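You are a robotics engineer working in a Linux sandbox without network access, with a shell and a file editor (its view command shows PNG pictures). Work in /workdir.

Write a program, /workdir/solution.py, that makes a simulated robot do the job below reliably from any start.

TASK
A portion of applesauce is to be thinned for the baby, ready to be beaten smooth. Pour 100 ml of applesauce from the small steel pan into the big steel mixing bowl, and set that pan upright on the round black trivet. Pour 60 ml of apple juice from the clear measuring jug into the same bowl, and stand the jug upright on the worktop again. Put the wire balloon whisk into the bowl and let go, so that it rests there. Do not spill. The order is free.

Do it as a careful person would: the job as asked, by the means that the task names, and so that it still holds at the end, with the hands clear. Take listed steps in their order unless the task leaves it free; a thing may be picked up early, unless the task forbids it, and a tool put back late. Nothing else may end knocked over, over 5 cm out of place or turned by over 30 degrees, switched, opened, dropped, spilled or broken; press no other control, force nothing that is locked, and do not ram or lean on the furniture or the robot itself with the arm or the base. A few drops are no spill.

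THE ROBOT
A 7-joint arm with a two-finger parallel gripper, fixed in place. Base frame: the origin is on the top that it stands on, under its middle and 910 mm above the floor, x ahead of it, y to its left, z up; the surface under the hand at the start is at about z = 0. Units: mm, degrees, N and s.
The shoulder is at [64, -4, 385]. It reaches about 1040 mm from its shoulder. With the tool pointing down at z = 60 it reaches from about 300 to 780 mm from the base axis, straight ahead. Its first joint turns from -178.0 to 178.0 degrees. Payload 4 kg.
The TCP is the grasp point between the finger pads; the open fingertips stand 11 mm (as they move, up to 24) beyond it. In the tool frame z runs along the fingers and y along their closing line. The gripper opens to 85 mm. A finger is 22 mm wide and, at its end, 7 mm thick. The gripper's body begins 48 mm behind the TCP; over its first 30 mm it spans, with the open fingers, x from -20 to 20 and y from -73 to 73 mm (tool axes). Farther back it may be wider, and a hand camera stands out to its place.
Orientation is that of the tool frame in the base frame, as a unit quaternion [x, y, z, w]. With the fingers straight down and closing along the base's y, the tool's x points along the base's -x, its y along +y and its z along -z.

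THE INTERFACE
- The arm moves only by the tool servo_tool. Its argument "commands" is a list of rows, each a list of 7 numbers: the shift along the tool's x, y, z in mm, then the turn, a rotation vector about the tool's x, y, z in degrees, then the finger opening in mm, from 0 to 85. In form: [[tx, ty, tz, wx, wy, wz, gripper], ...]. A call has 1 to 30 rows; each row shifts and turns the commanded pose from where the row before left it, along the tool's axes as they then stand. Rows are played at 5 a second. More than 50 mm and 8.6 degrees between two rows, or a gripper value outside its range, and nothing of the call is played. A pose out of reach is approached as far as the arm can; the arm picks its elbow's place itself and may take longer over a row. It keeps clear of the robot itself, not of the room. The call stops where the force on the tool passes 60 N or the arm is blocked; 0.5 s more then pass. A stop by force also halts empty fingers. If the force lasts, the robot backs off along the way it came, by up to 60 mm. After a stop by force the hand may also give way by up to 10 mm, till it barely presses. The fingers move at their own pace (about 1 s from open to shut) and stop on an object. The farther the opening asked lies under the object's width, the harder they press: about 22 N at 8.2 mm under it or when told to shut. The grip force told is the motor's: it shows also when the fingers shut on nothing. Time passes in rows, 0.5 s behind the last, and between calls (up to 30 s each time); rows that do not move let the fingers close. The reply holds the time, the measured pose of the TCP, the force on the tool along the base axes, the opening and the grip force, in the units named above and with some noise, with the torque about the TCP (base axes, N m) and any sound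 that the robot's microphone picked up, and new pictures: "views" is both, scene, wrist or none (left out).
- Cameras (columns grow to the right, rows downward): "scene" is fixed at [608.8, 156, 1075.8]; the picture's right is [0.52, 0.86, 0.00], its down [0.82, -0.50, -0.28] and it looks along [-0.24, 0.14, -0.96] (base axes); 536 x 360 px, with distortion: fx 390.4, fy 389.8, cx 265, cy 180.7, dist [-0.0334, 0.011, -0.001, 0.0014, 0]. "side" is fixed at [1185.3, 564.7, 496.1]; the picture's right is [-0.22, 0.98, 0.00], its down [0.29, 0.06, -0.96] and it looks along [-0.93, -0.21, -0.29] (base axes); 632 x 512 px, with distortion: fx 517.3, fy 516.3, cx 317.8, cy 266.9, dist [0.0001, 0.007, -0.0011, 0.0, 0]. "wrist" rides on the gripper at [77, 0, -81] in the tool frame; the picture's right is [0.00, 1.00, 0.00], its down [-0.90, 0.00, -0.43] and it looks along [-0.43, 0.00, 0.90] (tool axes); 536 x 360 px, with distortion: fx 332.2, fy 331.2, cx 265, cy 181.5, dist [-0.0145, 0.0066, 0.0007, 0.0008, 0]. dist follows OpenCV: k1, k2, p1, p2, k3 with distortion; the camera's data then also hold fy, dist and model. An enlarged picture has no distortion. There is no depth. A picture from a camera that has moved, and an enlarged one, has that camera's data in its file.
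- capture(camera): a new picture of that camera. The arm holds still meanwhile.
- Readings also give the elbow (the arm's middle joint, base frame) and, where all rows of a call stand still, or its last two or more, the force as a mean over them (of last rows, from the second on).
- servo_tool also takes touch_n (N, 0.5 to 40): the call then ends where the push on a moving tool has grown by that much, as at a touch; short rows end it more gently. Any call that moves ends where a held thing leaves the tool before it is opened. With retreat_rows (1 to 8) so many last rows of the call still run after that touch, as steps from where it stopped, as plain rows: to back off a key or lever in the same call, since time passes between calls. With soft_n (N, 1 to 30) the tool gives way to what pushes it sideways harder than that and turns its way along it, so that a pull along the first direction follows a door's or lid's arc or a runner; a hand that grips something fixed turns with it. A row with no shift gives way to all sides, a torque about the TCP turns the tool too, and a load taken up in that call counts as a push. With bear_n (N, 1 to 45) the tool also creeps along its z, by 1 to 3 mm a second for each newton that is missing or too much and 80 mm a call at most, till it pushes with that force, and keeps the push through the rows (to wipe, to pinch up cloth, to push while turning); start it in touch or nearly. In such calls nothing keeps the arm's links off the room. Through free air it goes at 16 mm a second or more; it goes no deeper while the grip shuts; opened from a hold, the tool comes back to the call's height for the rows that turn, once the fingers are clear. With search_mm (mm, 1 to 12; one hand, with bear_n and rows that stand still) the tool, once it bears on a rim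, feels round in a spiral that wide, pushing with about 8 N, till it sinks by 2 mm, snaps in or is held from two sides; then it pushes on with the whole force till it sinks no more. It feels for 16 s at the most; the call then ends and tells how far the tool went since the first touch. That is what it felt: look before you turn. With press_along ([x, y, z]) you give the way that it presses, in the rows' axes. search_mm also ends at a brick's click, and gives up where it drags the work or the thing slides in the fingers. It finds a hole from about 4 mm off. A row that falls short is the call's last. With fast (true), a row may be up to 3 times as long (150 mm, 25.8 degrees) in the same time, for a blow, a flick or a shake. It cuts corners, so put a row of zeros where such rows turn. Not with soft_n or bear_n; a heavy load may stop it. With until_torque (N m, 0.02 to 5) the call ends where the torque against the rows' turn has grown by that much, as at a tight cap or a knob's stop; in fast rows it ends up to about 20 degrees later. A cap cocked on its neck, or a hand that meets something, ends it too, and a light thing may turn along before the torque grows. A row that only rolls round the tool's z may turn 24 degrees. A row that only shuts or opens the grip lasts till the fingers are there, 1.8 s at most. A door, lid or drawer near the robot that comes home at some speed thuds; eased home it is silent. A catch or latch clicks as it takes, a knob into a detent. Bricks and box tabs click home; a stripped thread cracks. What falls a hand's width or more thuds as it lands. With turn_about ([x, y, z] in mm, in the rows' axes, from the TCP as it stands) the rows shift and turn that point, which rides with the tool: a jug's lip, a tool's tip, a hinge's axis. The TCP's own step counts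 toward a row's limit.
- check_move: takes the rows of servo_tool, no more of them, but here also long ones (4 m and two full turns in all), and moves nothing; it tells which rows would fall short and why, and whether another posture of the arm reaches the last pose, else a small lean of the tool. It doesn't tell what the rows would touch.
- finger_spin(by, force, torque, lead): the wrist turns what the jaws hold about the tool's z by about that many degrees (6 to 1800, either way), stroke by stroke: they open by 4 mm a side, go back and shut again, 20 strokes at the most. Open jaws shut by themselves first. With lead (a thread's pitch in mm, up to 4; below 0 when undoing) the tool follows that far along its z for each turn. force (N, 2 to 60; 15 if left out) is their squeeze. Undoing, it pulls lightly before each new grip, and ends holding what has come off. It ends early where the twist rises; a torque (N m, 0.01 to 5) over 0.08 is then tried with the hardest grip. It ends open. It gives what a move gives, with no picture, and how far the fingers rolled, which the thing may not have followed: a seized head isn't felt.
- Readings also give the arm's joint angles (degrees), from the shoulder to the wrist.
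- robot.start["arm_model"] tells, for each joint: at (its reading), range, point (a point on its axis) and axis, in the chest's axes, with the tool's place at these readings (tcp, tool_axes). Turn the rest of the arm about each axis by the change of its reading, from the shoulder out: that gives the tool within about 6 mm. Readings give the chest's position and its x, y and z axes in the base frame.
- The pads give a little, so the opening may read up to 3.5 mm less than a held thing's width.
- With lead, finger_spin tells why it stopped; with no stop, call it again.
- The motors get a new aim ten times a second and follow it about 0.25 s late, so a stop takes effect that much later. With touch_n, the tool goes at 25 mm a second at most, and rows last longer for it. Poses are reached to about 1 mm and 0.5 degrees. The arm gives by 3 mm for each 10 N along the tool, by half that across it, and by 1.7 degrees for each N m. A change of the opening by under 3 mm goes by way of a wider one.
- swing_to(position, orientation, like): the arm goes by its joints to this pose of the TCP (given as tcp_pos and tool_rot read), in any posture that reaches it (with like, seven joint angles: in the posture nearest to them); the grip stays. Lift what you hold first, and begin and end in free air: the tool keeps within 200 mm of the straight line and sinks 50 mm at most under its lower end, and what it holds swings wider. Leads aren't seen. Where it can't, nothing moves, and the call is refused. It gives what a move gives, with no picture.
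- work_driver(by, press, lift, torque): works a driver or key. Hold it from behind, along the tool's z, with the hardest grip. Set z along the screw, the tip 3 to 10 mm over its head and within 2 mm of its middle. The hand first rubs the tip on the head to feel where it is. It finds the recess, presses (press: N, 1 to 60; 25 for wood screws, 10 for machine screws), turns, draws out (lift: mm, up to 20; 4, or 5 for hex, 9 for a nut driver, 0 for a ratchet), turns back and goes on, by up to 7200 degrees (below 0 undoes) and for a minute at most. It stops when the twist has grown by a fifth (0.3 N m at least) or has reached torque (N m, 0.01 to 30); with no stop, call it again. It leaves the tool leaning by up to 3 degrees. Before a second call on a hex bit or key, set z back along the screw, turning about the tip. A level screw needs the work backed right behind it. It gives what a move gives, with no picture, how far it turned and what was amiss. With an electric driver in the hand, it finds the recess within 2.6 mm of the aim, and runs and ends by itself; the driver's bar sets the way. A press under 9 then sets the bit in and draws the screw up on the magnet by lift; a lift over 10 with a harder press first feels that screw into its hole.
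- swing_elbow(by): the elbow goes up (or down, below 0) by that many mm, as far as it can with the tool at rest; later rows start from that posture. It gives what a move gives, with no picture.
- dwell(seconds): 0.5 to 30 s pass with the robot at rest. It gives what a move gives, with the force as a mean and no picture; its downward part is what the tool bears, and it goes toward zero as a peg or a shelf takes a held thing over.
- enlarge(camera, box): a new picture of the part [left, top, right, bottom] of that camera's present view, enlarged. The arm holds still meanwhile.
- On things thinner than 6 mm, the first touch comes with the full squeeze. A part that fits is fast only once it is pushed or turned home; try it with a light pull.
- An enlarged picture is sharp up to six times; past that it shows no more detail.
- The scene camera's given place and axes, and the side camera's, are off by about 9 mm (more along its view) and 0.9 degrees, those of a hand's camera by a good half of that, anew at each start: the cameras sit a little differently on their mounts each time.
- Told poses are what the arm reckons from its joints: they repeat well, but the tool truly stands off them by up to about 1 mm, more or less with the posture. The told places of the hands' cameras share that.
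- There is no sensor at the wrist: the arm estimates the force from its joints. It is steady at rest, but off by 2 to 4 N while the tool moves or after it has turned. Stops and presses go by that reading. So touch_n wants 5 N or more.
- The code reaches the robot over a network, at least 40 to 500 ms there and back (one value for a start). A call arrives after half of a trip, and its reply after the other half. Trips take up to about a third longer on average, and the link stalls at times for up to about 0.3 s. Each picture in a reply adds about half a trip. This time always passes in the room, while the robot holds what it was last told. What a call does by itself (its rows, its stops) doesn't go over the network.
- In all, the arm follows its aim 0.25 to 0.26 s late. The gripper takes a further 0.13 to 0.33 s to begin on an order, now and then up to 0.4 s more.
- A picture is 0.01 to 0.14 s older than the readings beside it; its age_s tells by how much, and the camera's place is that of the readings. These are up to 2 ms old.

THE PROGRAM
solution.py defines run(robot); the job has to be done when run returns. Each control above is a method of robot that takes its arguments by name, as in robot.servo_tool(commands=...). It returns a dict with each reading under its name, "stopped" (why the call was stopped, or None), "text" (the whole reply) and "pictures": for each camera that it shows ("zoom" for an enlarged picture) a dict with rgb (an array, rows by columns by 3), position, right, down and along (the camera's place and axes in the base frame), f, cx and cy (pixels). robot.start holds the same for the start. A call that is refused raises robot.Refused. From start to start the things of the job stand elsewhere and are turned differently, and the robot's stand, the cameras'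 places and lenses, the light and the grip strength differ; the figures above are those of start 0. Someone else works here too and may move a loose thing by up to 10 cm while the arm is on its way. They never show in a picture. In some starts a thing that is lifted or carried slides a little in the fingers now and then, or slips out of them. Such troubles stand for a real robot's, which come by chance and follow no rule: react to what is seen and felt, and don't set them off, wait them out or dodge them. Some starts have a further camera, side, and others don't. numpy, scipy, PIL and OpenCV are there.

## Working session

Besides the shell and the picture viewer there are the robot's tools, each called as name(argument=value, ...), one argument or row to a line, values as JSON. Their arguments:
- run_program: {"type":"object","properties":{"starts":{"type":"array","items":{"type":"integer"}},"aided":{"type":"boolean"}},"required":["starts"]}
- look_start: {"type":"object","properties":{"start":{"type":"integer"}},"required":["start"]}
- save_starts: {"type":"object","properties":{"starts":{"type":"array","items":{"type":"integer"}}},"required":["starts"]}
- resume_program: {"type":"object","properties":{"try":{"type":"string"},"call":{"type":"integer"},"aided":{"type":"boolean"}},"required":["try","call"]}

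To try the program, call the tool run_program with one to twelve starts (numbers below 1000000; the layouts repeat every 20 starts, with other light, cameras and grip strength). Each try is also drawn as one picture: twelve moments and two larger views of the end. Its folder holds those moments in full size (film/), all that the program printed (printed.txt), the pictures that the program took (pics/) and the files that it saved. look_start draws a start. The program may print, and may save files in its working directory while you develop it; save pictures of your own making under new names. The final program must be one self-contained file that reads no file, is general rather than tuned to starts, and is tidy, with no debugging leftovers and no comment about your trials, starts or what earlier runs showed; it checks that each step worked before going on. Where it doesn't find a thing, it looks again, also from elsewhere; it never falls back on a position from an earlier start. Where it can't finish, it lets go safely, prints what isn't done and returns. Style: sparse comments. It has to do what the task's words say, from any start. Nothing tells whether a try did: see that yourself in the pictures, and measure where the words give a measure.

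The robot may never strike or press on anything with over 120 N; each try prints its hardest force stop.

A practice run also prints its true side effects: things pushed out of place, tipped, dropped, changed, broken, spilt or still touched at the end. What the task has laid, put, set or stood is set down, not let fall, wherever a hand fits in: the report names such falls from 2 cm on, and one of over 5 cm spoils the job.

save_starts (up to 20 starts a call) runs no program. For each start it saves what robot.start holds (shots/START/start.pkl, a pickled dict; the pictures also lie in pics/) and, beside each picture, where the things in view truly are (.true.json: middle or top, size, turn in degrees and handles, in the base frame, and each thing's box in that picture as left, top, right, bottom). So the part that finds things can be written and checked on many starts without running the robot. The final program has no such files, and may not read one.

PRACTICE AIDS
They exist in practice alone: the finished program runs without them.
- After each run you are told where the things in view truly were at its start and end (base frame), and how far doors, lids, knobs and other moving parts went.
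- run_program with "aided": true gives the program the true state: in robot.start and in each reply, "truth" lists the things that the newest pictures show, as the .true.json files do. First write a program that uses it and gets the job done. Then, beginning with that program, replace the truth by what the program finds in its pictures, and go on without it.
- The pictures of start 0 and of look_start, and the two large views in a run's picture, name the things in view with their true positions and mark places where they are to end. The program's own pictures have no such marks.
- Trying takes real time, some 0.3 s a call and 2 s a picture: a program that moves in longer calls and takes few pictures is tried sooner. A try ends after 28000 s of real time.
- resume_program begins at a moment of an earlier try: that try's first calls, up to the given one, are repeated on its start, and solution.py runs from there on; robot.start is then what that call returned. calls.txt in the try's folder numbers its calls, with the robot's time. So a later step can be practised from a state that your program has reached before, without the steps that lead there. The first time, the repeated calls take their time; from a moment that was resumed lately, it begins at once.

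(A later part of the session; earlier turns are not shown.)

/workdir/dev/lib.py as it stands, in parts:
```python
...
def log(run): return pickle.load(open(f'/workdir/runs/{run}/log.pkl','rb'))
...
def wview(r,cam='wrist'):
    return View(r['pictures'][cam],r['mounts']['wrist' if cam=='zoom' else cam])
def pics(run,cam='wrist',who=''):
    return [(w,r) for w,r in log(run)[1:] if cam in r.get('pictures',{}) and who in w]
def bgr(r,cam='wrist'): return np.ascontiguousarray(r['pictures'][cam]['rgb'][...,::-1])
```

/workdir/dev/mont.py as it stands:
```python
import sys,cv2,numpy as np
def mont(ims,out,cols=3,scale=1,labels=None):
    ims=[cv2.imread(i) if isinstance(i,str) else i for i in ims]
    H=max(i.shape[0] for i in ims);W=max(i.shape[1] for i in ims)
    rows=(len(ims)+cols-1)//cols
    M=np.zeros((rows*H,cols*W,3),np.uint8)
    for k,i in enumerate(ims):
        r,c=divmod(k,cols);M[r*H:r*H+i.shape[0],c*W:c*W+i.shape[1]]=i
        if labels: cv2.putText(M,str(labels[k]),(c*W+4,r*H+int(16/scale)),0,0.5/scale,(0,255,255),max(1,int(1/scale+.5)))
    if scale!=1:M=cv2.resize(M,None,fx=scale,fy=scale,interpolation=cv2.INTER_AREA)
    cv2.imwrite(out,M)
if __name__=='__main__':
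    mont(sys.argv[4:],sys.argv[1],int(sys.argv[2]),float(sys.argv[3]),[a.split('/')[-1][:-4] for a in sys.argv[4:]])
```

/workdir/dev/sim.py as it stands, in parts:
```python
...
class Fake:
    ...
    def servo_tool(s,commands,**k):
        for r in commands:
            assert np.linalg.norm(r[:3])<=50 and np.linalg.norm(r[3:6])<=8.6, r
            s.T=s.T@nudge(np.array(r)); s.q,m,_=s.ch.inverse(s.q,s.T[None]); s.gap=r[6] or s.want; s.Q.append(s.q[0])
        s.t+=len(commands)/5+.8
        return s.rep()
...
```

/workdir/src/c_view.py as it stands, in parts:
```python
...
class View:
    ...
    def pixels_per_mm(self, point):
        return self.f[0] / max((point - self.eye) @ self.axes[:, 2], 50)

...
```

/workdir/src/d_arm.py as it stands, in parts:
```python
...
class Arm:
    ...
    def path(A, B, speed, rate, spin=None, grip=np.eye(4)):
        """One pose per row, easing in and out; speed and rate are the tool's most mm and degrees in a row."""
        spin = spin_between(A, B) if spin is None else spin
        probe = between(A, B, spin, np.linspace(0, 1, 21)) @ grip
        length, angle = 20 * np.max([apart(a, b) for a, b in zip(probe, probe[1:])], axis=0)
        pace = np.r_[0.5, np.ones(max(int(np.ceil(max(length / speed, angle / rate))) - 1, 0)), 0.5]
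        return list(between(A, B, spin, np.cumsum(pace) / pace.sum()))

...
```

```bash
cd /workdir; cat dev/lib.py dev/o.sh dev/tr.py; dev/o.sh '011_start*' | cut -c1-220
```

```text
import glob,pickle,time,sys,json
sys.path.insert(0,'/workdir/dev')
for _f in sorted(glob.glob('/workdir/src/[a-y]_*.py')): exec(compile(open(_f).read(),_f,'exec'))
from mont import mont
np.set_printoptions(precision=2, suppress=True, linewidth=200)
NAMES={Bowl:'steel mixing bowl',Pan:'milk pan',Jug:'measuring jug',Whisk:'whisk',Trivet:'trivet'}
def true_pose(things, th):
    t=[t for t in things if t['name']==NAMES[th]]
    if not t: return None
    t=t[0]; c=t.get('centre',t.get('top'))
    return standing(c[0],c[1],t['yaw'])@shift(*-np.array({Pan:[75.5,-4,0],Jug:[15,0,0]}.get(th,[0,0,0])))
def log(run): return pickle.load(open(f'/workdir/runs/{run}/log.pkl','rb'))
def err(T,G,th):
    return np.r_[T[:2,3]-G[:2,3], 0 if th.round else wrap(heading(T[:,0])-heading(G[:,0]))]
def overlay(v,curves,up=1,col=(0,255,0),im=None):
    if im is None: im=cv2.resize(np.ascontiguousarray(v.rgb[...,::-1]).astype(np.uint8),None,fx=up,fy=up,interpolation=cv2.INTER_CUBIC)
    for c in curves:
        for u in ((v.project(c)+.5)*up-.5):
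            if 0<=u[0]<im.shape[1]-1 and 0<=u[1]<im.shape[0]-1: cv2.circle(im,(int(round(u[0])),int(round(u[1]))),1,col,-1)
    return im
def ov(v,th,T,**k): return overlay(v,[apply(T,c) for c in th.outline(apply(inv(T),v.eye))],**k)

def wview(r,cam='wrist'):
    return View(r['pictures'][cam],r['mounts']['wrist' if cam=='zoom' else cam])
def pics(run,cam='wrist',who=''):
    return [(w,r) for w,r in log(run)[1:] if cam in r.get('pictures',{}) and who in w]
def bgr(r,cam='wrist'): return np.ascontiguousarray(r['pictures'][cam]['rgb'][...,::-1])
#!/bin/bash
# o.sh run [grep -v pattern]
for d in /workdir/runs/$1; do echo "== $d"; grep -vE "${2:-zzzz}" $d/out.txt | sed -E 's/  */ /g; s/\[ /[/g; s/ cpu[0-9.]*//; s/ tilt 0.0\/0//; s/ yaw 0.0//; s/\. /  /g; s/  */ /g' | { [ -n "$Q" ] && cat || sed -E 's/ q\[.*//'; } | cut -c1-190; done
from lib import *
run,name,a,b=sys.argv[1],sys.argv[2],int(sys.argv[3]),int(sys.argv[4])
for w,r in log(run)[a:b+1]:
    t=[t for t in r.get('truth',[]) if name in t['name']]
    print(r['n'],r.get('time'),w[-22:],len(r['args'].get('commands',[])),r.get('tcp_pos'),'F',r.get('ft_force'),'g',r.get('finger_gap'),r.get('grip_force'),(r.get('stopped') or '')[:50],*[(x.get('centre'),x.get('yaw'),x.get('tilt')) for x in t[-1:]],*[l for l in r['text'].split('\n') if 'heard' in l])
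== /workdir/runs/011_start0
 #2 t18 find trivet err [-7.7 1.4 0 ]
 #8 t33 find mixing bowl err [0.4 0.5 0 ]
 #10 t38 find pan err [0.5 0.8 -0 ] yaw 0.3
 #11 t38 calibrate_scene [2.5 9 3.4]
 #14 t53 recheck pan err [-0.5 0.6 -0 ] yaw 0.6
 #16 t56 recheck pan err [-0.3 0.6 -0 ] yaw 0.6
 #18 t60 take pan pitch 90 err [-0.3 0.6 -0 ] yaw -0.4 gap 24.4 F 21.7
 #22 t71 let_go
 #25 t79 find pan err [-0.9 -1 0 ] yaw 0.7
 #28 t89 recheck pan err [-0.3 -0.2 0 ] yaw -0.2
 #30 t92 recheck pan err [-0 -0.2 0 ] yaw -0.0
 !! #31 t95 milk pan moved [497 81 49.] -107.0 -> [498 85 49.] -107.0 tilt 2
 #32 t97 take pan pitch 48 err [-2 -4.2 -0 ] yaw -0.0 tilt 0.0/2 gap 24.8 F 21.4
 #34 t99 fit_held [] err [-0.6 0.2 0.8] yaw 0.5 tilt 2.8/2 gap 24.8
 #36 t106 bring_to_bowl -30
 #38 t107 watch mixing bowl 0.0 err [0.4 0.5 0 ]
 #41 t112 fit_held [] err [-1.1 1.2 -1.8] yaw 1.7 tilt 30.8/30 gap 24.8
 #48 t127 heap 12145.25
applesauce in the bowl: 173 ml
 #52 t134 watch trivet 0.0 err [-0.2 0.7 0 ]
 #54 t137 fit_held [] err [-0.8 0.2 0.8] yaw -0.6 tilt 5.0/5 gap 24.8
 #59 t150 let_go
 #63 t162 find mixing bowl err [0.5 0.5 0 ]
 #65 t167 find jug err [-0.1 0 0 ] yaw 0.1
 #68 t180 recheck jug err [0.2 0.3 0 ] yaw 0.8
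 #70 t183 recheck jug err [0.1 0.2 0 ] yaw 0.9
 !! #72 t188 measuring jug moved [368 718 73.] 52.0 -> [370 720 73.] 49.0 tilt 0
 #72 t188 take jug pitch 70 err [-1.9 -1.8 0 ] yaw 3.9 gap 6.0 F 20.4
 #76 t198 ake_jug><genexpr>>turn_jug>set_down>move: stopped in row 6: the force on the tool changed by as much as was asked; the commanded pose now lies on the row's line, as far along as th
 #77 t200 ake_jug><genexpr>>turn_jug>set_down>move: stopped in row 4: the force on the tool changed by as much as was asked; the commanded pose now lies on the row's line, as far along as th
 #80 t205 let_go
 #83 t211 find jug err [-18.6 12.2 0 ] yaw -95.4
 #86 t219 recheck jug err [-17.7 13.3 0 ] yaw -95.4
 #88 t221 recheck jug err [-16.8 14.4 0 ] yaw -94.1
 !! #90 t227 measuring jug moved [332 612 73.] -80.0 -> [332 615 73.] -83.0 tilt 0
apple_juice: the fingers missed the jug
 #96 t239 find mixing bowl err [-0.4 -0.1 0 ]
 #98 t242 find jug err [-0.7 -0.2 0 ] yaw 0.5
 #101 t256 recheck jug err [-0.1 0.7 0 ] yaw 0.5
 #103 t259 recheck jug err [0.1 0.8 0 ] yaw 0.6
 #105 t264 take jug pitch 72 err [0.1 0.8 -0 ] yaw 0.6 gap 21.1 F 21.7
 #107 t266 fit_held [-0.] err [0.3 -0.1 -0.8] yaw -0.6 tilt 0.6/1 gap 21.1
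 #109 t272 bring_to_bowl -30
 #111 t273 watch mixing bowl 0.0 err [-0.4 -0.1 0 ]
 #114 t279 fit_held [-0.7] err [0.1 -0 0.6] yaw 0.4 tilt 47.2/46 gap 21.1
 #117 t283 fit_held [-1.2] err [0.9 -0.4 0.5] yaw 0.7 tilt 56.3/55 gap 21.1
 #123 t295 fit_held [0.2] err [0.7 -0.3 0.4] yaw 0.1 tilt 56.0/54 gap 21.1
apple juice in the bowl: 34 ml
 #129 t308 fit_held [-0.1] err [0.7 -0.5 0.6] yaw -0.0 tilt 56.2/55 gap 21.1
apple juice in the bowl: 50 ml
 #135 t321 fit_held [-0.4] err [0.4 0.1 0.6] yaw 0.1 tilt 56.0/55 gap 21.1
apple juice in the bowl: 62 ml
 #137 t326 fit_held [-0.3] err [0.2 0.4 -0.7] yaw -0.3 tilt 1.0/1 gap 21.1
 #139 t333 fit_held [1.] err [-0.4 0.9 -1 ] yaw -0.0 tilt 5.5/5 gap 21.6
 #144 t342 let_go
 #147 t348 find jug err [0 0.9 0 ] yaw 2.1
 #149 t354 find mixing bowl err [0.3 0.4 0 ]
 #151 t359 find whisk err [0.2 -6.7 0 ]
 #154 t376 recheck whisk err [0.2 -6.7 0 ]
 #156 t378 recheck whisk err [-0.8 -6.7 0 ]
 #158 t384 take whisk pitch 78 err [-1.8 -6.7 0 ] gap 20.0 F 22.1
 #160 t386 whisk>lift>move: stopped in row 2: the held thing left the tool; the commanded pose is now the measured one [] F[-0.7, 0.3, 1.1]
whisk: the whisk slipped out of the fingers
 #165 t396 find mixing bowl err [-0.7 -0.5 0 ]
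 #167 t400 find whisk err [-2.8 -6.7 -0 ] yaw -1.0
 #170 t410 recheck whisk err [-1.8 -6.7 -0 ] yaw -1.0
 #172 t413 recheck whisk err [-1.8 -6.7 -0 ] yaw -1.0
 #174 t418 take whisk pitch 78 err [-0.8 -6.7 -0 ] yaw 1.0 gap 20.0 F 21.6
 #179 t425 watch mixing bowl 0.0 err [-0.7 -0.5 0 ]
 !! #182 t432 whisk moved [324 443 102.] -106.0 -> [326 441 98.] -107.0 tilt 39
 #184 t435 let_go
end 184 435.4
== /workdir/runs/011_start4
 #2 t21 find trivet err [-3.9 -0.5 0 ]
 #8 t36 find mixing bowl err [0.8 0.1 0 ]
 #10 t42 find pan err [-0.1 -0 0 ] yaw 0.1
 #11 t42 calibrate_scene [-2.5 -18.9 -21.3]
 #14 t51 recheck pan err [-0.3 0.6 0 ] yaw -0.1
 #16 t54 recheck pan err [-0.2 0.8 0 ] yaw -0.3
 !! #17 t57 milk pan moved [476 50 49.] -94.0 -> [476 54 49.] -94.0 tilt 2
 #18 t59 take pan pitch 48 err [-1.2 -4.2 0 ] yaw 0.7 tilt 0.0/2 gap 24.8 F 27.5
 #20 t62 fit_held [] err [-1 0.7 -1.4] yaw 0.2 tilt 1.4/2 gap 24.8
 #22 t68 bring_to_bowl -30
 #24 t69 watch mixing bowl 0.0 err [0.8 0.1 0 ]
 #27 t74 fit_held [] err [-0.3 -0.8 -1.1] yaw -0.2 tilt 31.0/29 gap 24.8
 #34 t89 heap 11791.375
applesauce in the bowl: 166 ml
 #38 t96 watch trivet 0.0 err [0.3 0.5 0 ]
 #40 t99 fit_held [] err [-1.7 -0.1 -0.1] yaw -0.7 tilt 2.2/2 gap 24.8
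 #45 t111 let_go
 #49 t123 find mixing bowl err [0.8 -0 0 ]
 #51 t127 find jug err [-0.6 0.5 -0 ] yaw -0.9
 #54 t138 recheck jug err [-0.8 0.7 -0 ] yaw -0.3
 #56 t141 recheck jug err [-0.8 0.9 -0 ] yaw -0.5
 #58 t146 take jug pitch 72 err [-0.8 0.9 -0 ] yaw -0.5 gap 21.1 F 28.1
 #60 t148 fit_held [-0.5] err [-0.3 0.9 -1.1] yaw -0.1 tilt 1.0/0 gap 21.1
 #62 t154 bring_to_bowl -30
 #64 t155 watch mixing bowl 0.0 err [0.8 -0 0 ]
 #67 t160 fit_held [-0.8] err [-0.4 -0 -0.6] yaw -0.3 tilt 41.9/41 gap 21.1
 #70 t164 fit_held [-1.6] err [0.2 -1.5 2 ] yaw -0.6 tilt 57.4/55 gap 21.1
 #76 t177 fit_held [1.4] err [0.2 -0.7 0.8] yaw -1.3 tilt 56.2/54 gap 21.1
apple juice in the bowl: 26 ml
 #82 t190 fit_held [0.5] err [0.1 -0.7 1.5] yaw -1.1 tilt 55.9/54 gap 21.1
apple juice in the bowl: 43 ml
 #88 t203 fit_held [0.1] err [0.6 -0.8 1.7] yaw -0.9 tilt 56.1/54 gap 21.1
apple juice in the bowl: 59 ml
 #90 t208 fit_held [-0.2] err [-0.5 -0.2 0.2] yaw -0.6 tilt 2.1/2 gap 21.1
 #92 t213 fit_held [0.] err [-1 0.2 -0.1] yaw -0.3 tilt 0.1/0 gap 21.1
 #97 t222 let_go
 #100 t228 find jug err [0.1 0.9 0 ] yaw 1.4
 #102 t234 find mixing bowl err [0.8 0.1 0 ]
 #104 t239 find whisk err [-1.8 -6.5 -0 ] yaw -2.0
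 #107 t256 recheck whisk err [-1.8 -6.5 -0 ] yaw -2.0
 #109 t259 recheck whisk err [-1.8 -6.5 -0 ] yaw -2.0
 #111 t264 take whisk pitch 78 err [-1.8 -6.5 -0 ] yaw 1.0 gap 20.0 F 27.8
 #116 t271 watch mixing bowl 0.0 err [0.8 0.1 0 ]
 !! #119 t278 whisk moved [327 443 102.] -106.0 -> [328 441 98.] -106.0 tilt 39
 #121 t281 let_go
end 121 281.3
== /workdir/runs/011_start5
 #2 t17 find trivet err [-0.9 0 0 ]
 #8 t32 find mixing bowl err [0.4 0 0 ]
 #10 t38 find pan err [-1.3 0.3 0 ] yaw 0.2
 #11 t38 calibrate_scene [-4.5 -0.4 -22.5]
 #14 t49 recheck pan err [-2.1 0.1 0 ] yaw 0.3
 #16 t52 recheck pan err [-2 0.1 0 ] yaw 0.2
 #18 t57 take pan pitch 48 err [-0 -0.9 -0 ] yaw 0.2 tilt 0.0/1 gap 24.9 F 28.5
 #20 t59 fit_held [] err [-1.4 0.1 -2 ] yaw 0.1 tilt 2.5/2 gap 24.9
 #22 t66 bring_to_bowl -20
 #24 t66 watch mixing bowl 0.0 err [0.4 0 0 ]
 #27 t71 fit_held [] err [0.4 -0.7 -0.2] yaw -1.4 tilt 30.7/30 gap 24.9
 #34 t86 heap 12312.25
applesauce in the bowl: 176 ml
 #38 t93 watch trivet 0.0 err [0.2 0.8 0 ]
 #40 t96 fit_held [] err [-1 0.5 -2 ] yaw 0.2 tilt 3.8/2 gap 24.9
 #45 t106 let_go
 #49 t119 find mixing bowl err [0.5 0.2 0 ]
 #51 t123 find jug err [0.1 -0.1 0 ] yaw 0.1
 #54 t138 recheck jug err [-0.2 -0.2 0 ] yaw 0.3
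 #56 t141 recheck jug err [-0.5 -1.4 0 ] yaw 0.6
 #58 t146 take jug pitch 70 err [-2.5 -2.4 0 ] yaw -2.4 gap 6.4 F 28.4
 #65 t162 nexpr>>turn_jug>set_down>let_go>withdraw: None ['out of reach, approached as far as the arm can: row 4 (row 4: joint 4 at its end (1 is at the shoulder); short'] F[0.5, 0.1, -2.5]
apple_juice: a move fell short
 #66 t164 recover>withdraw: None ['out of reach, approached as far as the arm can: row 2 (row 2: joint 4 at its end (1 is at the shoulder); short'] F[-1.2, 1.1, -2.3]
Traceback (most recent call last):
 File "solution.py", line 1342, in attempt
 step()
 ~~~~^^
 File "solution.py", line 1287, in apple_juice
 self.take_jug()
 ~~~~~~~~~~~~~^^
 File "solution.py", line 1250, in take_jug
 if not any(self.turn_jug(spot, heading(self.arm.base - spot)) for spot in self.jug_spots()):
 ~~~^^^^^^^^^^^^^^^^^^^^^^^^^^^^^^^^^^^^^^^^^^^^^^^^^^^^^^^^^^^^^^^^^^^^^^^^^^^^^^^^^
 File "solution.py", line 1250, in <genexpr>
 if not any(self.turn_jug(spot, heading(self.arm.base - spot)) for spot in self.jug_spots()):
 ~~~~~~~~~~~~~^^^^^^^^^^^^^^^^^^^^^^^^^^^^^^^^^^^^^
 File "solution.py", line 1235, in turn_jug
 self.set_down(way[-1])
 ~~~~~~~~~~~~~^^^^^^^^^
 File "solution.py", line 1050, in set_down
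 self.let_go()
 ~~~~~~~~~~~^^
 File "solution.py", line 1429, in wrapped
 out = plain(*a, **k)
 File "solution.py", line 1057, in let_go
 self.withdraw()
 ~~~~~~~~~~~~~^^
 File "solution.py", line 1063, in withdraw
 arm.play(arm.path(arm.tool, back, 15, 8) + arm.path(back, raised(back, 200), 40, 8))
 ~~~~~~~~^^^^^^^^^^^^^^^^^^^^^^^^^^^^^^^^^^^^^^^^^^^^^^^^^^^^^^^^^^^^^^^^^^^^^^^^^^^^
 File "solution.py", line 706, in play
 raise Trouble("a move fell short")
<run_path>.Trouble: a move fell short

During handling of the above exception, another exception occurred:

Traceback (most recent call last):
 File "solution.py", line 1454, in run
 job.run()
 ~~~~~~~^^
 File "solution.py", line 1356, in run
 if not self.attempt(step):
 ~~~~~~~~~~~~^^^^^^
 File "solution.py", line 1346, in attempt
 self.recover()
 ~~~~~~~~~~~~^^
 File "solution.py", line 1331, in recover
 return self.withdraw()
 ~~~~~~~~~~~~~^^
 File "solution.py", line 1063, in withdraw
 arm.play(arm.path(arm.tool, back, 15, 8) + arm.path(back, raised(back, 200), 40, 8))
 ~~~~~~~~^^^^^^^^^^^^^^^^^^^^^^^^^^^^^^^^^^^^^^^^^^^^^^^^^^^^^^^^^^^^^^^^^^^^^^^^^^^^
 File "solution.py", line 706, in play
 raise Trouble("a move fell short")
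<run_path>.Trouble: a move fell short
end 66 163.5
== /workdir/runs/011_start7
 #2 t18 find trivet err [-2.2 -2 0 ]
 #8 t33 find mixing bowl err [-0.3 0.3 0 ]
 #16 t61 find pan err [0.9 0.1 0 ] yaw -0.2
 #17 t61 calibrate_scene [36.6 1.6 -16.9]
 #20 t71 recheck pan err [-1.1 0.9 0 ] yaw 0.5
 #22 t74 recheck pan err [-1.5 0.6 0 ] yaw -0.6
 #24 t79 take pan pitch 90 err [-1.5 0.6 0 ] yaw -0.6 gap 24.8 F 35.4
 #30 t104 let_go
 #33 t115 find pan err [-1.7 0.2 -0 ] yaw 0.8
 #36 t136 recheck pan err [-1.7 0.3 -0 ] yaw 0.6
 #38 t140 recheck pan err [-1.3 0.4 -0 ] yaw 0.4
 !! #39 t143 milk pan moved [515 -47 49.] -68.0 -> [513 -42 49.] -68.0 tilt 2
 #40 t145 take pan pitch 48 err [0.7 -4.6 -0 ] yaw 0.4 tilt 0.0/2 gap 24.8 F 35.7
 #42 t148 fit_held [] err [-1.1 0.1 -1 ] yaw 0.6 tilt 3.1/2 gap 24.8
 #44 t156 bring_to_bowl -30
 #46 t157 watch mixing bowl 0.0 err [-0.3 0.3 0 ]
 #49 t163 fit_held [] err [0.7 -1.6 -0.1] yaw -0.9 tilt 30.4/30 gap 24.8
 #56 t180 heap 12136.625
applesauce in the bowl: 172 ml
 #60 t186 watch trivet 0.0 err [-0.6 0.4 0 ]
 #62 t191 fit_held [] err [-1.6 -0.9 0 ] yaw -0.0 tilt 0.4/2 gap 24.8
 #67 t204 let_go
 #71 t217 find mixing bowl err [-0.3 0.2 0 ]
 #73 t222 find jug err [-0.2 -0.1 0 ] yaw 1.2
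 #76 t233 recheck jug err [-1.4 0.4 0 ] yaw 0.5
 #78 t236 recheck jug err [-1.3 0.3 0 ] yaw 0.2
 #80 t241 take jug pitch 70 err [-1.3 0.3 0 ] yaw 0.2 tilt 0.0/1 gap 5.1 F 33.7
 #87 t259 let_go
 #90 t268 find jug err [-0.6 0.6 -0 ] yaw 0.3
 #93 t280 recheck jug err [-0.4 2.2 -0 ] yaw 0.3
 #95 t283 recheck jug err [-0.4 2.6 -0 ] yaw 0.5
 #97 t288 take jug pitch 72 err [-0.4 1.6 -0 ] yaw 0.5 gap 21.1 F 35.6
 #99 t291 fit_held [0.1] err [-1.4 0.6 -1.1] yaw 1.1 tilt 0.7/0 gap 21.1
apple_juice: the jug slipped out of the fingers
 !! #101 t296 measuring jug moved [275 619 84.] -143.0 -> [254 627 62.] -170.0 tilt 86
 #101 t296 apple_juice>find>look_at>aim>swing: the held thing left the tool; the commanded pose is now the measured one [] F[-0.1, -1.0, -0.3]
apple_juice: it found no way there; nothing moved
 #108 t312 find mixing bowl err [-1.2 0.4 0 ]
apple_juice: the jug was not found
Not done: apple_juice
 #128 t434 find mixing bowl err [-0.9 0.3 0 ]
 #130 t440 find whisk err [-4.1 -8.1 -0 ] yaw -2.0
 #133 t456 recheck whisk err [-3.1 -8.1 -0 ] yaw -2.0
 #135 t460 recheck whisk err [-3.1 -8.1 -0 ] yaw -2.0
 #137 t465 take whisk pitch 78 err [-1.1 -8.1 -0 ] yaw 1.0 gap 20.1 F 36.1
 #142 t473 watch mixing bowl 0.0 err [-0.9 0.3 0 ]
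 !! #145 t480 whisk moved [324 447 104.] -106.0 -> [325 442 98.] -107.0 tilt 38
 #147 t484 let_go
end 147 484.2
```

```bash
cd /workdir/dev; python3 tr.py 011_start7 jug 93 103; python3 - <<'E'
from lib import *
L=log('011_start7')
for i in (98,99,100,101):
    w,r=L[i]; print(w, np.array(r['args'].get('commands',[]))); print(r['text'])
L=log('011_start0')
for i in (158,159,160):
    w,r=L[i]; print(w, np.array(r['args'].get('commands',[]))); print(r['text'])
E
python3 tr.py 011_start0 jug 135 141; cat ../runs/011_start7/printed.txt | tail -30
```

```text
93 279.7 _jug>take>recheck>look 1 [279.5, 535.6, 210.7] F [0.2, 0.3, 2.1] g 85.3 0.0  ([316.0, 616.0, 73.0], -114.0, 0)
94 281.9 ice>take_jug>take>move 6 [284.4, 547.7, 177.0] F [1.1, 0.4, 2.0] g 48.3 0.1  ([316.0, 616.0, 73.0], -114.0, 0)
95 282.9 _jug>take>recheck>look 1 [284.4, 547.6, 177.2] F [1.3, 0.5, 2.0] g 48.3 0.0  ([316.0, 616.0, 73.0], -114.0, 0)
96 286.2 ice>take_jug>take>move 7 [291.7, 563.9, 124.6] F [-1.9, 0.2, 0.4] g 48.3 0.2  ([316.0, 616.0, 73.0], -114.0, 0)
97 288.4 >take_jug>take>fingers 3 [291.8, 563.6, 124.7] F [-1.0, -0.8, 0.5] g 21.1 35.6  ([316.0, 617.0, 73.0], -114.0, 0)
98 290.2 le_juice>take_jug>move 5 [291.5, 563.0, 154.7] F [-0.9, 0.5, -5.0] g 21.1 35.5  ([315.0, 616.0, 103.0], -114.0, 0)
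99 291.2 eck_hold>held_jug>look 1 [291.9, 563.1, 154.3] F [-0.7, 0.7, -4.7] g 21.1 35.7  ([316.0, 616.0, 102.0], -114.0, 0)
100 295.2 apple_juice>move 8 [293.0, 566.2, 297.9] F [-0.3, -1.2, -0.7] g 0.0 24.7  ([275.0, 619.0, 84.0], -143.0, 76)
101 296.3 find>look_at>aim>swing 0 [293.2, 566.2, 297.0] F [-0.1, -1.0, -0.3] g 0.0 28.9 the held thing left the tool; the commanded pose i ([254.0, 627.0, 62.0], -170.0, 86)
102 None >find>guesses>overview 0 None F None g None None  ([254.0, 627.0, 62.0], -170.0, 86)
103 301.0 ook_at>aim>swing>swing 0 [272.5, 479.1, 352.3] F [-0.1, -0.9, -2.1] g 0.0 28.6  ([254.0, 627.0, 62.0], -170.0, 86)
apple_juice>take_jug>move [[ 1.17 -0.01 -3.56  0.   -0.   -0.    0.  ]
 [ 2.34 -0.01 -7.12  0.   -0.   -0.    0.  ]
 [ 2.34 -0.01 -7.12  0.   -0.   -0.    0.  ]
 [ 2.34 -0.01 -7.12  0.   -0.   -0.    0.  ]
 [ 1.17 -0.01 -3.56  0.   -0.   -0.    0.  ]]
time: 290.2
tcp_pos: [291.5, 563.0, 154.7]
tool_rot: [0.826, 0.541, 0.133, -0.087]
ft_force: [-0.9, 0.5, -5.0]
torque: [-0.2, -0.21, -0.19]
finger_gap: 21.1
grip_force: 35.5
joint angles: [67.0, 45.4, -1.4, 92.2, 3.7, 24.1, -4.5]
elbow: [182.1, 272.9, 681.0]
joints allow a turn about the tool's z of: [220.0, -230.0]
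chest position: [-0.1, -0.1, 384.7]
chest axes: [[1.0, 0.0, 0.0], [0.0, 1.0, -0.0001], [0.0, 0.0001, 1.0]]
apple_juice>take_jug>check_hold>held_jug>look [[-0.  0. -0.  0. -0. -0.  0.]]
time: 291.2
tcp_pos: [291.9, 563.1, 154.3]
tool_rot: [0.826, 0.541, 0.133, -0.087]
ft_force: [-0.7, 0.7, -4.7]
mean force: [-0.65, 0.64, -4.78]
torque: [-0.29, -0.12, -0.11]
finger_gap: 21.1
grip_force: 35.7
joint angles: [67.0, 45.4, -1.4, 92.1, 3.7, 24.2, -4.4]
elbow: [182.0, 274.1, 679.9]
joints allow a turn about the tool's z of: [220.0, -230.0]
chest position: [-0.1, -0.1, 384.7]
chest axes: [[1.0, 0.0, 0.0], [0.0, 1.0, -0.0001], [0.0, 0.0001, 1.0]]
apple_juice>move [[  3.39  -0.01  -9.61   0.01  -0.04   0.05   0.  ]
 [  6.76  -0.03 -19.23   0.02  -0.08   0.09   0.  ]
 [  6.73  -0.05 -19.24   0.02  -0.08   0.09   0.  ]
 [  6.71  -0.07 -19.25   0.02  -0.08   0.09   0.  ]
 [  6.68  -0.08 -19.26   0.02  -0.08   0.09   0.  ]
 [  6.65  -0.1  -19.27   0.02  -0.08   0.09   0.  ]
 [  6.62  -0.11 -19.27   0.02  -0.08   0.09   0.  ]
 [  3.3   -0.06  -9.64   0.01  -0.04   0.05   0.  ]]
time: 295.2
tcp_pos: [293.0, 566.2, 297.9]
tool_rot: [0.83, 0.536, 0.127, -0.088]
ft_force: [-0.3, -1.2, -0.7]
torque: [0.15, -0.21, -0.05]
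finger_gap: 0.0
grip_force: 24.7
joint angles: [66.6, 34.3, -1.5, 82.2, 1.2, 45.8, -2.6]
elbow: [158.9, 215.0, 733.0]
joints allow a turn about the tool's z of: [210.0, -220.0]
chest position: [-0.1, -0.1, 384.7]
chest axes: [[1.0, 0.0, 0.0], [0.0, 1.0, 0.0], [0.0, 0.0, 1.0]]
apple_juice>find>look_at>aim>swing []
time: 296.3
tcp_pos: [293.2, 566.2, 297.0]
tool_rot: [0.83, 0.537, 0.126, -0.088]
ft_force: [-0.1, -1.0, -0.3]
torque: [0.13, -0.19, 0.01]
finger_gap: 0.0
grip_force: 28.9
joint angles: [66.6, 34.3, -1.5, 82.2, 1.2, 45.7, -2.6]
elbow: [158.9, 215.9, 732.0]
chest position: [-0.1, -0.1, 384.7]
chest axes: [[1.0, 0.0, 0.0], [0.0, 1.0, 0.0], [0.0, 0.0, 1.0]]
stopped: the held thing left the tool; the commanded pose is now the measured one
whisk>take>fingers [[-0. -0.  0.  0.  0. -0.  0.]
 [-0. -0.  0.  0.  0. -0.  0.]
 [-0. -0.  0.  0.  0. -0.  0.]]
time: 383.5
tcp_pos: [509.4, 460.4, 27.9]
tool_rot: [0.704, -0.703, 0.075, 0.074]
ft_force: [-3.3, 1.2, -1.1]
mean force: [-3.15, 0.97, -1.14]
torque: [-0.34, -0.45, -0.04]
finger_gap: 20.0
grip_force: 22.1
joint angles: [51.4, 77.7, 6.9, 39.6, 1.3, 72.0, -139.8]
elbow: [321.0, 317.9, 474.2]
joints allow a turn about the tool's z of: [40.0, -330.0]
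chest position: [0.1, -0.1, 384.7]
chest axes: [[1.0, 0.0, 0.0], [0.0, 1.0, 0.0], [0.0, 0.0, 1.0]]
whisk>lift>move [[ 0.79 -0.   -3.67  0.    0.   -0.    0.  ]
 [ 1.57 -0.01 -7.33 -0.    0.   -0.    0.  ]
 [ 1.57 -0.01 -7.33 -0.    0.   -0.    0.  ]
 [ 1.57 -0.01 -7.33 -0.    0.   -0.    0.  ]
 [ 0.79 -0.   -3.67 -0.    0.   -0.    0.  ]]
time: 385.1
tcp_pos: [509.6, 461.0, 59.0]
tool_rot: [0.704, -0.703, 0.075, 0.074]
ft_force: [-2.7, -0.7, -2.3]
torque: [0.07, -0.58, 0.13]
finger_gap: 7.1
grip_force: 0.9
joint angles: [51.5, 74.9, 7.1, 40.2, 1.2, 74.2, -139.4]
elbow: [317.0, 314.9, 494.1]
joints allow a turn about the tool's z of: [40.0, -330.0]
chest position: [0.1, -0.1, 384.7]
chest axes: [[1.0, 0.0, 0.0], [0.0, 1.0, 0.0], [0.0, 0.0, 1.0]]
whisk>lift>move [[  2.12   0.    -9.69   0.     0.    -0.     0.  ]
 [  4.24   0.   -19.38  -0.     0.    -0.     0.  ]
 [  4.24   0.   -19.38  -0.     0.    -0.     0.  ]
 [  4.24   0.   -19.38  -0.     0.    -0.     0.  ]
 [  4.24   0.   -19.38  -0.     0.    -0.     0.  ]
 [  4.24   0.   -19.38  -0.     0.     0.     0.  ]
 [  4.24   0.   -19.38  -0.     0.    -0.     0.  ]
 [  2.12   0.    -9.69  -0.     0.    -0.     0.  ]]
time: 386.0
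tcp_pos: [509.8, 460.7, 63.6]
tool_rot: [0.704, -0.702, 0.075, 0.072]
ft_force: [-0.7, 0.3, 1.1]
torque: [-0.06, -0.15, -0.18]
finger_gap: 0.0
grip_force: 17.5
joint angles: [51.5, 74.2, 7.2, 40.8, 1.1, 74.0, -139.3]
elbow: [316.0, 314.0, 498.8]
joints allow a turn about the tool's z of: [40.0, -330.0]
chest position: [0.1, -0.1, 384.7]
chest axes: [[1.0, 0.0, 0.0001], [0.0, 1.0, 0.0001], [-0.0001, -0.0001, 1.0]]
stopped in row 2: the held thing left the tool; the commanded pose is now the measured one
135 None _juice>held_jug>closer 0 None F None g None None  ([413.0, 330.0, 230.0], -30.0, 55)
136 325.1 apple_juice>pour_juice 15 [447.0, 311.4, 277.6] F [0.6, 1.6, -1.0] g 21.1 21.8  ([394.0, 342.0, 226.0], -30.0, 1)
137 325.9 eck_hold>held_jug>look 1 [447.0, 311.2, 277.7] F [0.5, 1.8, -1.2] g 21.1 21.4  ([394.0, 342.0, 226.0], -30.0, 1)
138 332.2 ice>carry>carry>travel 18 [378.8, 559.1, 166.8] F [-1.8, 0.2, -5.6] g 21.6 22.2  ([341.0, 600.0, 105.0], -48.0, 5)
139 333.0 eck_hold>held_jug>look 1 [378.9, 559.1, 167.1] F [-1.2, 0.2, -6.0] g 21.6 21.7  ([341.0, 600.0, 106.0], -48.0, 5)
140 334.6 le_juice>set_down>move 3 [382.2, 556.9, 143.5] F [0.1, 2.4, -3.4] g 21.6 21.5  ([341.0, 603.0, 88.0], -48.0, 0)
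141 336.2 le_juice>set_down>move 5 [381.1, 557.5, 128.4] F [-0.6, -2.6, 0.6] g 21.6 21.8  ([340.0, 603.0, 73.0], -48.0, 1)
applesauce in the bowl: 172 ml
apple_juice: the jug slipped out of the fingers
apple_juice: it found no way there; nothing moved
apple_juice: the jug was not found
Not done: apple_juice
end 147 484.2
```

```bash
cd /workdir/dev; cat mont.py; ls ../runs ../runs/011_start7; python3 - <<'E'
from lib import *
ims=[]
for run in ('011_start0','011_start4','011_start5','011_start7'):
    for w,r in pics(run,'zoom','heap'):
        v=wview(r,'zoom'); print(run,r['n'],v.size,v.eye, r['places']['mixing bowl'][:3,3], v.pixels_per_mm(r['places']['mixing bowl'][:3,3]))
        ims.append(bgr(r,'zoom'))
H=max(i.shape[0] for i in ims);W=max(i.shape[1] for i in ims)
ims=[np.pad(i,((0,H-i.shape[0]),(0,W-i.shape[1]),(0,0))) for i in ims]
cv2.imwrite('/workdir/tmp/a.png',np.vstack([np.hstack(ims[:2]),np.hstack(ims[2:])]))
E
```

```text
import sys,cv2,numpy as np
def mont(ims,out,cols=3,scale=1,labels=None):
    ims=[cv2.imread(i) if isinstance(i,str) else i for i in ims]
    H=max(i.shape[0] for i in ims);W=max(i.shape[1] for i in ims)
    rows=(len(ims)+cols-1)//cols
    M=np.zeros((rows*H,cols*W,3),np.uint8)
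    for k,i in enumerate(ims):
        r,c=divmod(k,cols);M[r*H:r*H+i.shape[0],c*W:c*W+i.shape[1]]=i
        if labels: cv2.putText(M,str(labels[k]),(c*W+4,r*H+int(16/scale)),0,0.5/scale,(0,255,255),max(1,int(1/scale+.5)))
    if scale!=1:M=cv2.resize(M,None,fx=scale,fy=scale,interpolation=cv2.INTER_AREA)
    cv2.imwrite(out,M)
if __name__=='__main__':
    mont(sys.argv[4:],sys.argv[1],int(sys.argv[2]),float(sys.argv[3]),[a.split('/')[-1][:-4] for a in sys.argv[4:]])
../runs:
002_start7
003_start0
004_start4
005_start4
006_start2
006_start4
006_start6
007_start0
007_start13
008_start1
008_start11
008_start15
008_start16
008_start19
008_start24
008_start3
008_start33
008_start5
008_start7
008_start8
008_start9
009_start21
009_start24
009_start44
009_start53
010_start0
010_start4
010_start5
010_start7
011_start0
011_start4
011_start5
011_start7

../runs/011_start7:
calls.txt
film
film.png
log.pkl
out.txt
pics
printed.txt
solution.py
011_start0 48 [536 357] [414.71 494.35 332.13] [310.45 390.48   0.  ] 1.7399155165460503
011_start4 34 [536 357] [420.95 498.55 339.46] [310.77 390.05   0.  ] 1.7322742101691984
011_start5 34 [536 357] [402.62 501.2  340.86] [310.43 390.03   0.  ] 1.7337691216289988
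011_start7 56 [536 357] [413.62 500.54 331.95] [309.73 390.31   0.  ] 1.721331005795635
```

View /workdir/tmp/a.png

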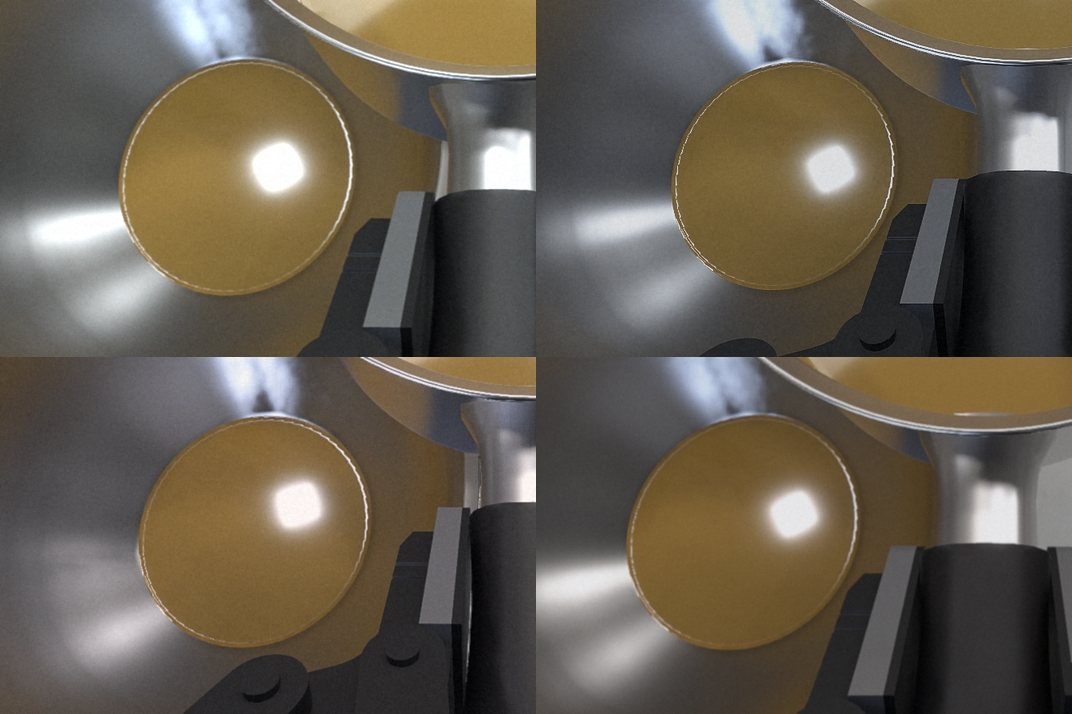

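```bash
cd /workdir/dev; cat > slides.py <<'E'
from lib import *
import os
for d in sorted(glob.glob('/workdir/runs/'+sys.argv[1])):
    run=os.path.basename(d)
    if not os.path.exists(d+'/log.pkl'): continue
    try: L=log(run)
    except Exception as e: print(run,e); continue
    prev=None; out=[]; held={}
    for k,it in enumerate(L[1:],1):
        w,r=it[0],it[-1]
        if not isinstance(r,dict) or 'tcp_pos' not in r: continue
        if not (r['grip_force']>5 and r['finger_gap']>1) : 
            if prev and r['finger_gap']<10 and prev[5]>10: out.append(f"   LOST {prev[0]} #{k} t{r['time']}")
            prev=None; continue
        tcp=np.array(r['tcp_pos']);R=Rot.from_quat(r['tool_rot']).as_matrix()
        c=[t for t in r.get('truth',[]) if t['name'] in ('milk pan','measuring jug','whisk')]
        if not c: continue
        t=min(c,key=lambda t:np.linalg.norm(t['centre']-tcp))
        if np.linalg.norm(t['centre']-tcp)>130: continue
        p=R.T@(t['centre']-tcp)
        if prev and prev[0]==t['name']:
            held[t['name']]=held.get(t['name'],0)+r['time']-prev[2]
            if np.linalg.norm(p-prev[1])>3.2 and 'set_down' not in w: out.append(f"   {t['name']} #{k} t{prev[2]}-{r['time']} {w[-25:]} d(base) {R@(p-prev[1])} tilt {prev[3]}->{t.get('tilt')} gap {prev[5]}->{r['finger_gap']} F{r['grip_force']}")
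        prev=(t['name'],p,r['time'],t.get('tilt'),k,r['finger_gap'])
    print(run,{k:round(v) for k,v in held.items()}); print(*out[:8],sep='\n',end='\n' if out else '')
E
python3 slides.py '0*'
```

```text
003_start0 {}
004_start4 {}
005_start4 {'milk pan': 9, 'measuring jug': 11}
   milk pan #2 t19.0-22.1 l2 d(base) [-0.5 -3.8 -7. ] tilt 6->24 gap 24.3->24.3 F28.2
006_start2 {'milk pan': 40}
   milk pan #3 t10.3-13.1 l2 d(base) [ 2.36 -0.57 -7.47] tilt 0->7 gap 8.4->7.6 F35.7
006_start4 {}
006_start6 {'milk pan': 50}
   milk pan #4 t15.6-21.6 over d(base) [-0.76  0.22 -7.16] tilt 5->2 gap 24.8->24.8 F20.9
007_start13 {'measuring jug': 66}
   measuring jug #3 t9.2-13.6 l2 d(base) [  0.17 -11.56 -17.44] tilt 0->13 gap 21.7->21.7 F15.3
   measuring jug #4 t13.6-19.9 l3 d(base) [-0.45  8.23 11.43] tilt 13->4 gap 21.7->21.7 F25.4
   measuring jug #5 t19.9-26.9 over d(base) [ 2.71 -1.28 -4.04] tilt 4->7 gap 21.7->21.7 F25.8
   measuring jug #6 t26.9-34.6 w60 d(base) [ 4.92 -8.69 -2.26] tilt 7->73 gap 21.7->21.7 F25.4
   measuring jug #24 t65.8-73.1 back d(base) [ 32.29 -46.39 -19.55] tilt 73->55 gap 21.7->21.7 F25.9
008_start1 {'measuring jug': 53}
   measuring jug #12 t33.0-43.7 g46_99.4 d(base) [ -1.94  -4.48 -13.66] tilt 11->4 gap 21.9->21.9 F22.0
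   measuring jug #13 t43.7-54.3 g60_80.5 d(base) [-0.54 -5.17  4.92] tilt 4->0 gap 21.9->21.6 F21.4
   measuring jug #14 t54.3-64.8 g72_76.5 d(base) [ 1.51  9.24 13.11] tilt 0->0 gap 21.6->21.6 F21.7
   measuring jug #15 t64.8-75.1 g78_96.5 d(base) [ 4.96 21.55 11.13] tilt 0->11 gap 21.6->21.9 F21.4
   measuring jug #16 t75.1-85.9 g58_95 d(base) [ -2.94 -14.51 -32.44] tilt 11->10 gap 21.9->21.9 F21.2
008_start11 {'measuring jug': 56}
   measuring jug #12 t37.2-48.8 g46_99.4 d(base) [ -4.22  -5.54 -21.92] tilt 10->11 gap 22.0->22.0 F20.1
   measuring jug #13 t48.8-60.0 g60_80.5 d(base) [-0.97 -0.6  13.18] tilt 11->1 gap 22.0->21.6 F20.3
   measuring jug #14 t60.0-71.4 g72_76.5 d(base) [ 5.65  6.74 12.78] tilt 1->0 gap 21.6->21.2 F19.7
   measuring jug #15 t71.4-82.2 g78_96.5 d(base) [14.25 17.51 10.9 ] tilt 0->11 gap 21.2->22.0 F20.2
   measuring jug #16 t82.2-93.5 g58_95 d(base) [ -8.73 -10.32 -33.91] tilt 11->11 gap 22.0->22.0 F20.6
008_start15 {}
008_start16 {'measuring jug': 59}
   measuring jug #12 t35.9-47.5 g46_99.4 d(base) [ -2.76  -8.7  -21.53] tilt 11->11 gap 22.1->22.1 F13.7
   measuring jug #13 t47.5-59.0 g60_80.5 d(base) [-3.   -7.55  6.51] tilt 11->8 gap 22.1->21.8 F13.9
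   measuring jug #14 t59.0-73.1 g72_76.5 d(base) [ 3.35 11.14 11.38] tilt 8->7 gap 21.8->21.8 F14.4
   measuring jug #15 t73.1-83.8 g78_96.5 d(base) [11.08 27.28 15.4 ] tilt 7->11 gap 21.8->22.1 F16.7
   measuring jug #16 t83.8-95.2 g58_95 d(base) [ -5.85 -14.59 -32.47] tilt 11->11 gap 22.1->22.1 F14.6
008_start19 {}
008_start24 {'measuring jug': 57}
   measuring jug #12 t34.0-45.2 g46_99.4 d(base) [ -0.84  -7.98 -21.76] tilt 11->11 gap 22.0->22.0 F18.6
   measuring jug #13 t45.2-56.6 g60_80.5 d(base) [  0.91 -14.08   1.94] tilt 11->12 gap 22.0->21.6 F16.7
   measuring jug #14 t56.6-67.7 g72_76.5 d(base) [-0.16 13.36 11.74] tilt 12->11 gap 21.6->21.2 F16.8
   measuring jug #15 t67.7-79.4 g78_96.5 d(base) [ 0.36 33.36 19.02] tilt 11->11 gap 21.2->22.0 F20.8
   measuring jug #16 t79.4-90.5 g58_95 d(base) [  0.4  -14.   -32.86] tilt 11->11 gap 22.0->22.0 F20.4
008_start3 {}
008_start33 {'measuring jug': 55}
   measuring jug #12 t31.8-43.2 g46_99.4 d(base) [  0.17  -7.96 -22.62] tilt 10->11 gap 22.1->22.1 F14.7
   measuring jug #13 t43.2-54.2 g60_80.5 d(base) [ 0.8  -9.49  6.29] tilt 11->9 gap 22.1->21.8 F14.9
   measuring jug #14 t54.2-65.2 g72_76.5 d(base) [-0.41 14.9  13.77] tilt 9->4 gap 21.8->21.8 F14.6
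   measuring jug #15 t65.2-76.4 g78_96.5 d(base) [-0.99 26.61 13.84] tilt 4->11 gap 21.8->22.1 F15.3
   measuring jug #16 t76.4-87.2 g58_95 d(base) [  0.41 -14.91 -32.8 ] tilt 11->11 gap 22.1->22.1 F15.5
008_start5 {}
008_start7 {}
008_start8 {}
008_start9 {}
009_start21 {'measuring jug': 65}
   measuring jug #3 t23.1-44.7 E3 d(base) [ -1.45  -6.8  -14.67] tilt 33->7 gap 21.2->21.2 F14.1
   measuring jug #5 t51.4-74.6 G5 d(base) [-16.68  65.27  14.93] tilt 47->4 gap 21.2->48.4 F11.4
   LOST measuring jug #7 t106.8
009_start24 {'measuring jug': 97}
   measuring jug #2 t13.2-21.0 E2t d(base) [-0.97 -5.43 -2.07] tilt 4->39 gap 21.2->21.2 F21.0
   measuring jug #3 t21.0-43.8 E3 d(base) [ 0.1  -3.97 -6.68] tilt 39->6 gap 21.2->21.2 F20.7
   measuring jug #4 t43.8-51.3 E3t d(base) [-0.09  6.52 -2.78] tilt 6->43 gap 21.2->21.2 F21.0
   measuring jug #5 t51.3-77.3 G5 d(base) [-40.41  58.55  14.26] tilt 43->5 gap 21.2->48.4 F12.5
   measuring jug #7 t85.0-110.4 G5p d(base) [-24.98   1.63 -11.51] tilt 30->8 gap 48.4->49.7 F8.7
009_start44 {'measuring jug': 92}
   measuring jug #3 t24.9-46.4 E3 d(base) [ 1.22 -2.97 -9.96] tilt 33->0 gap 21.2->21.2 F18.2
   measuring jug #5 t55.2-79.5 G5 d(base) [-35.37  63.66  20.4 ] tilt 44->1 gap 21.2->49.1 F15.3
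   measuring jug #6 t79.5-87.2 G5t d(base) [ 0.05 -3.12 -3.88] tilt 1->27 gap 49.1->48.5 F11.7
   measuring jug #7 t87.2-108.8 G5p d(base) [-19.21  -2.87 -16.24] tilt 27->13 gap 48.5->49.6 F5.6
009_start53 {'measuring jug': 84}
   measuring jug #3 t19.2-39.8 E3 d(base) [  0.54  -9.44 -13.75] tilt 32->11 gap 21.2->21.2 F13.9
   measuring jug #4 t39.8-45.7 E3t d(base) [-0.44 -3.55 -1.45] tilt 11->50 gap 21.2->21.2 F13.2
   measuring jug #5 t45.7-68.9 G5 d(base) [-33.41  54.11  14.69] tilt 50->3 gap 21.2->47.9 F12.6
   measuring jug #7 t75.5-96.9 G5p d(base) [-21.56  20.14  -1.45] tilt 30->4 gap 47.9->10.4 F14.6
   LOST measuring jug #8 t101.6
010_start0 {'measuring jug': 16, 'whisk': 15}
   measuring jug #50 t149.8-151.4 g><genexpr>>turn_jug>move d(base) [-1.4  -1.38 -2.76] tilt 1->4 gap 5.2->4.1 F18.1
   measuring jug #63 t183.2-184.6 g><genexpr>>turn_jug>move d(base) [ 1.04 -3.33 -3.  ] tilt 0->3 gap 6.0->5.2 F20.4
   whisk #150 t385.9-388.1 _run_code>whisk>lift>move d(base) [  1.5    1.52 -16.05] tilt 172->174 gap 20.9->20.9 F21.6
010_start4 {'measuring jug': 62}
   measuring jug #80 t252.8-254.2 g><genexpr>>turn_jug>move d(base) [ 0.75 -3.16 -2.09] tilt 0->3 gap 6.4->5.6 F27.4
   measuring jug #142 t386.1-387.5 g><genexpr>>turn_jug>move d(base) [ 2.58  1.72 -1.23] tilt 0->3 gap 6.4->5.6 F26.9
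   measuring jug #164 t440.4-441.8 g><genexpr>>turn_jug>move d(base) [-2.68  4.48 -6.21] tilt 1->7 gap 6.4->4.5 F26.2
010_start5 {'measuring jug': 49}
   measuring jug #45 t164.1-165.5 g><genexpr>>turn_jug>move d(base) [ 2.19 -2.99 -1.44] tilt 2->5 gap 5.3->4.4 F26.4
   measuring jug #58 t194.1-195.5 g><genexpr>>turn_jug>move d(base) [ 3.28  0.81 -2.32] tilt 0->3 gap 5.9->5.3 F27.3
   measuring jug #71 t224.6-226.0 g><genexpr>>turn_jug>move d(base) [ 2.8   1.02 -1.93] tilt 0->3 gap 6.4->5.5 F28.1
   measuring jug #84 t256.2-257.6 g><genexpr>>turn_jug>move d(base) [ 2.66 -2.13 -2.57] tilt 1->3 gap 6.8->5.9 F28.6
   measuring jug #112 t315.2-316.6 g><genexpr>>turn_jug>move d(base) [-0.29 -2.59 -2.7 ] tilt 0->3 gap 5.5->5.3 F27.5
010_start7 {'milk pan': 20}
011_start0 {'milk pan': 49, 'measuring jug': 84, 'whisk': 12}
   milk pan #43 t112.9-116.2 uce>pour_sauce>sauce_bout d(base) [ 3.86  2.38 -2.9 ] tilt 30->53 gap 24.8->24.8 F21.7
   measuring jug #73 t187.8-189.3 g><genexpr>>turn_jug>move d(base) [ 0.95 -1.93 -2.38] tilt 0->3 gap 6.0->5.6 F20.4
   measuring jug #74 t189.3-195.4 g><genexpr>>turn_jug>move d(base) [ 2.19 -2.61 -3.09] tilt 3->3 gap 5.6->5.2 F20.0
   measuring jug #109 t268.9-272.3 o_bowl>carry>carry>travel d(base) [ 4.36 -3.14 -3.88] tilt 0->5 gap 21.1->21.1 F22.2
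   measuring jug #138 t325.9-332.2 _juice>carry>carry>travel d(base) [ 3.5  -3.58 -9.39] tilt 1->5 gap 21.1->21.6 F22.2
   LOST whisk #159 t385.1
011_start4 {'milk pan': 43, 'measuring jug': 71, 'whisk': 12}
011_start5 {'milk pan': 42, 'measuring jug': 13}
   measuring jug #59 t146.1-147.7 g><genexpr>>turn_jug>move d(base) [-2.25  1.85 -2.66] tilt 0->3 gap 6.4->5.5 F27.7
011_start7 {'milk pan': 69, 'measuring jug': 14, 'whisk': 13}
   LOST measuring jug #100 t295.2
```

```bash
cd /workdir; cat > solution.py <<'E'
import numpy as np
def show(r):
    t=[t for t in r.get('truth',[]) if 'jug' in t['name']]
    print(r.get('time'),r.get('tcp_pos'),r.get('ft_force'),r.get('finger_gap'),r.get('grip_force'),r['stopped'],[(x['centre'],x['yaw'],x.get('tilt')) for x in t])
def run(robot):
    show(robot.start)
    for k in range(8):
        show(robot.servo_tool(commands=[[6.7,0,-19.25,0,0,0,0]],views='wrist'))
    for k in range(4):
        show(robot.servo_tool(commands=[[0,0,0,0,0,0,0]],views='wrist'))
E
sed -n 95,104p runs/011_start7/calls.txt | cut -c1-150
```

```text
95 282.9 s servo_tool
96 286.2 s servo_tool
97 288.4 s servo_tool
98 290.2 s servo_tool
99 291.2 s servo_tool
100 295.2 s servo_tool
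101 296.3 s swing_to
102 296.6 s capture
103 301.0 s swing_to
104 303.6 s swing_to
```

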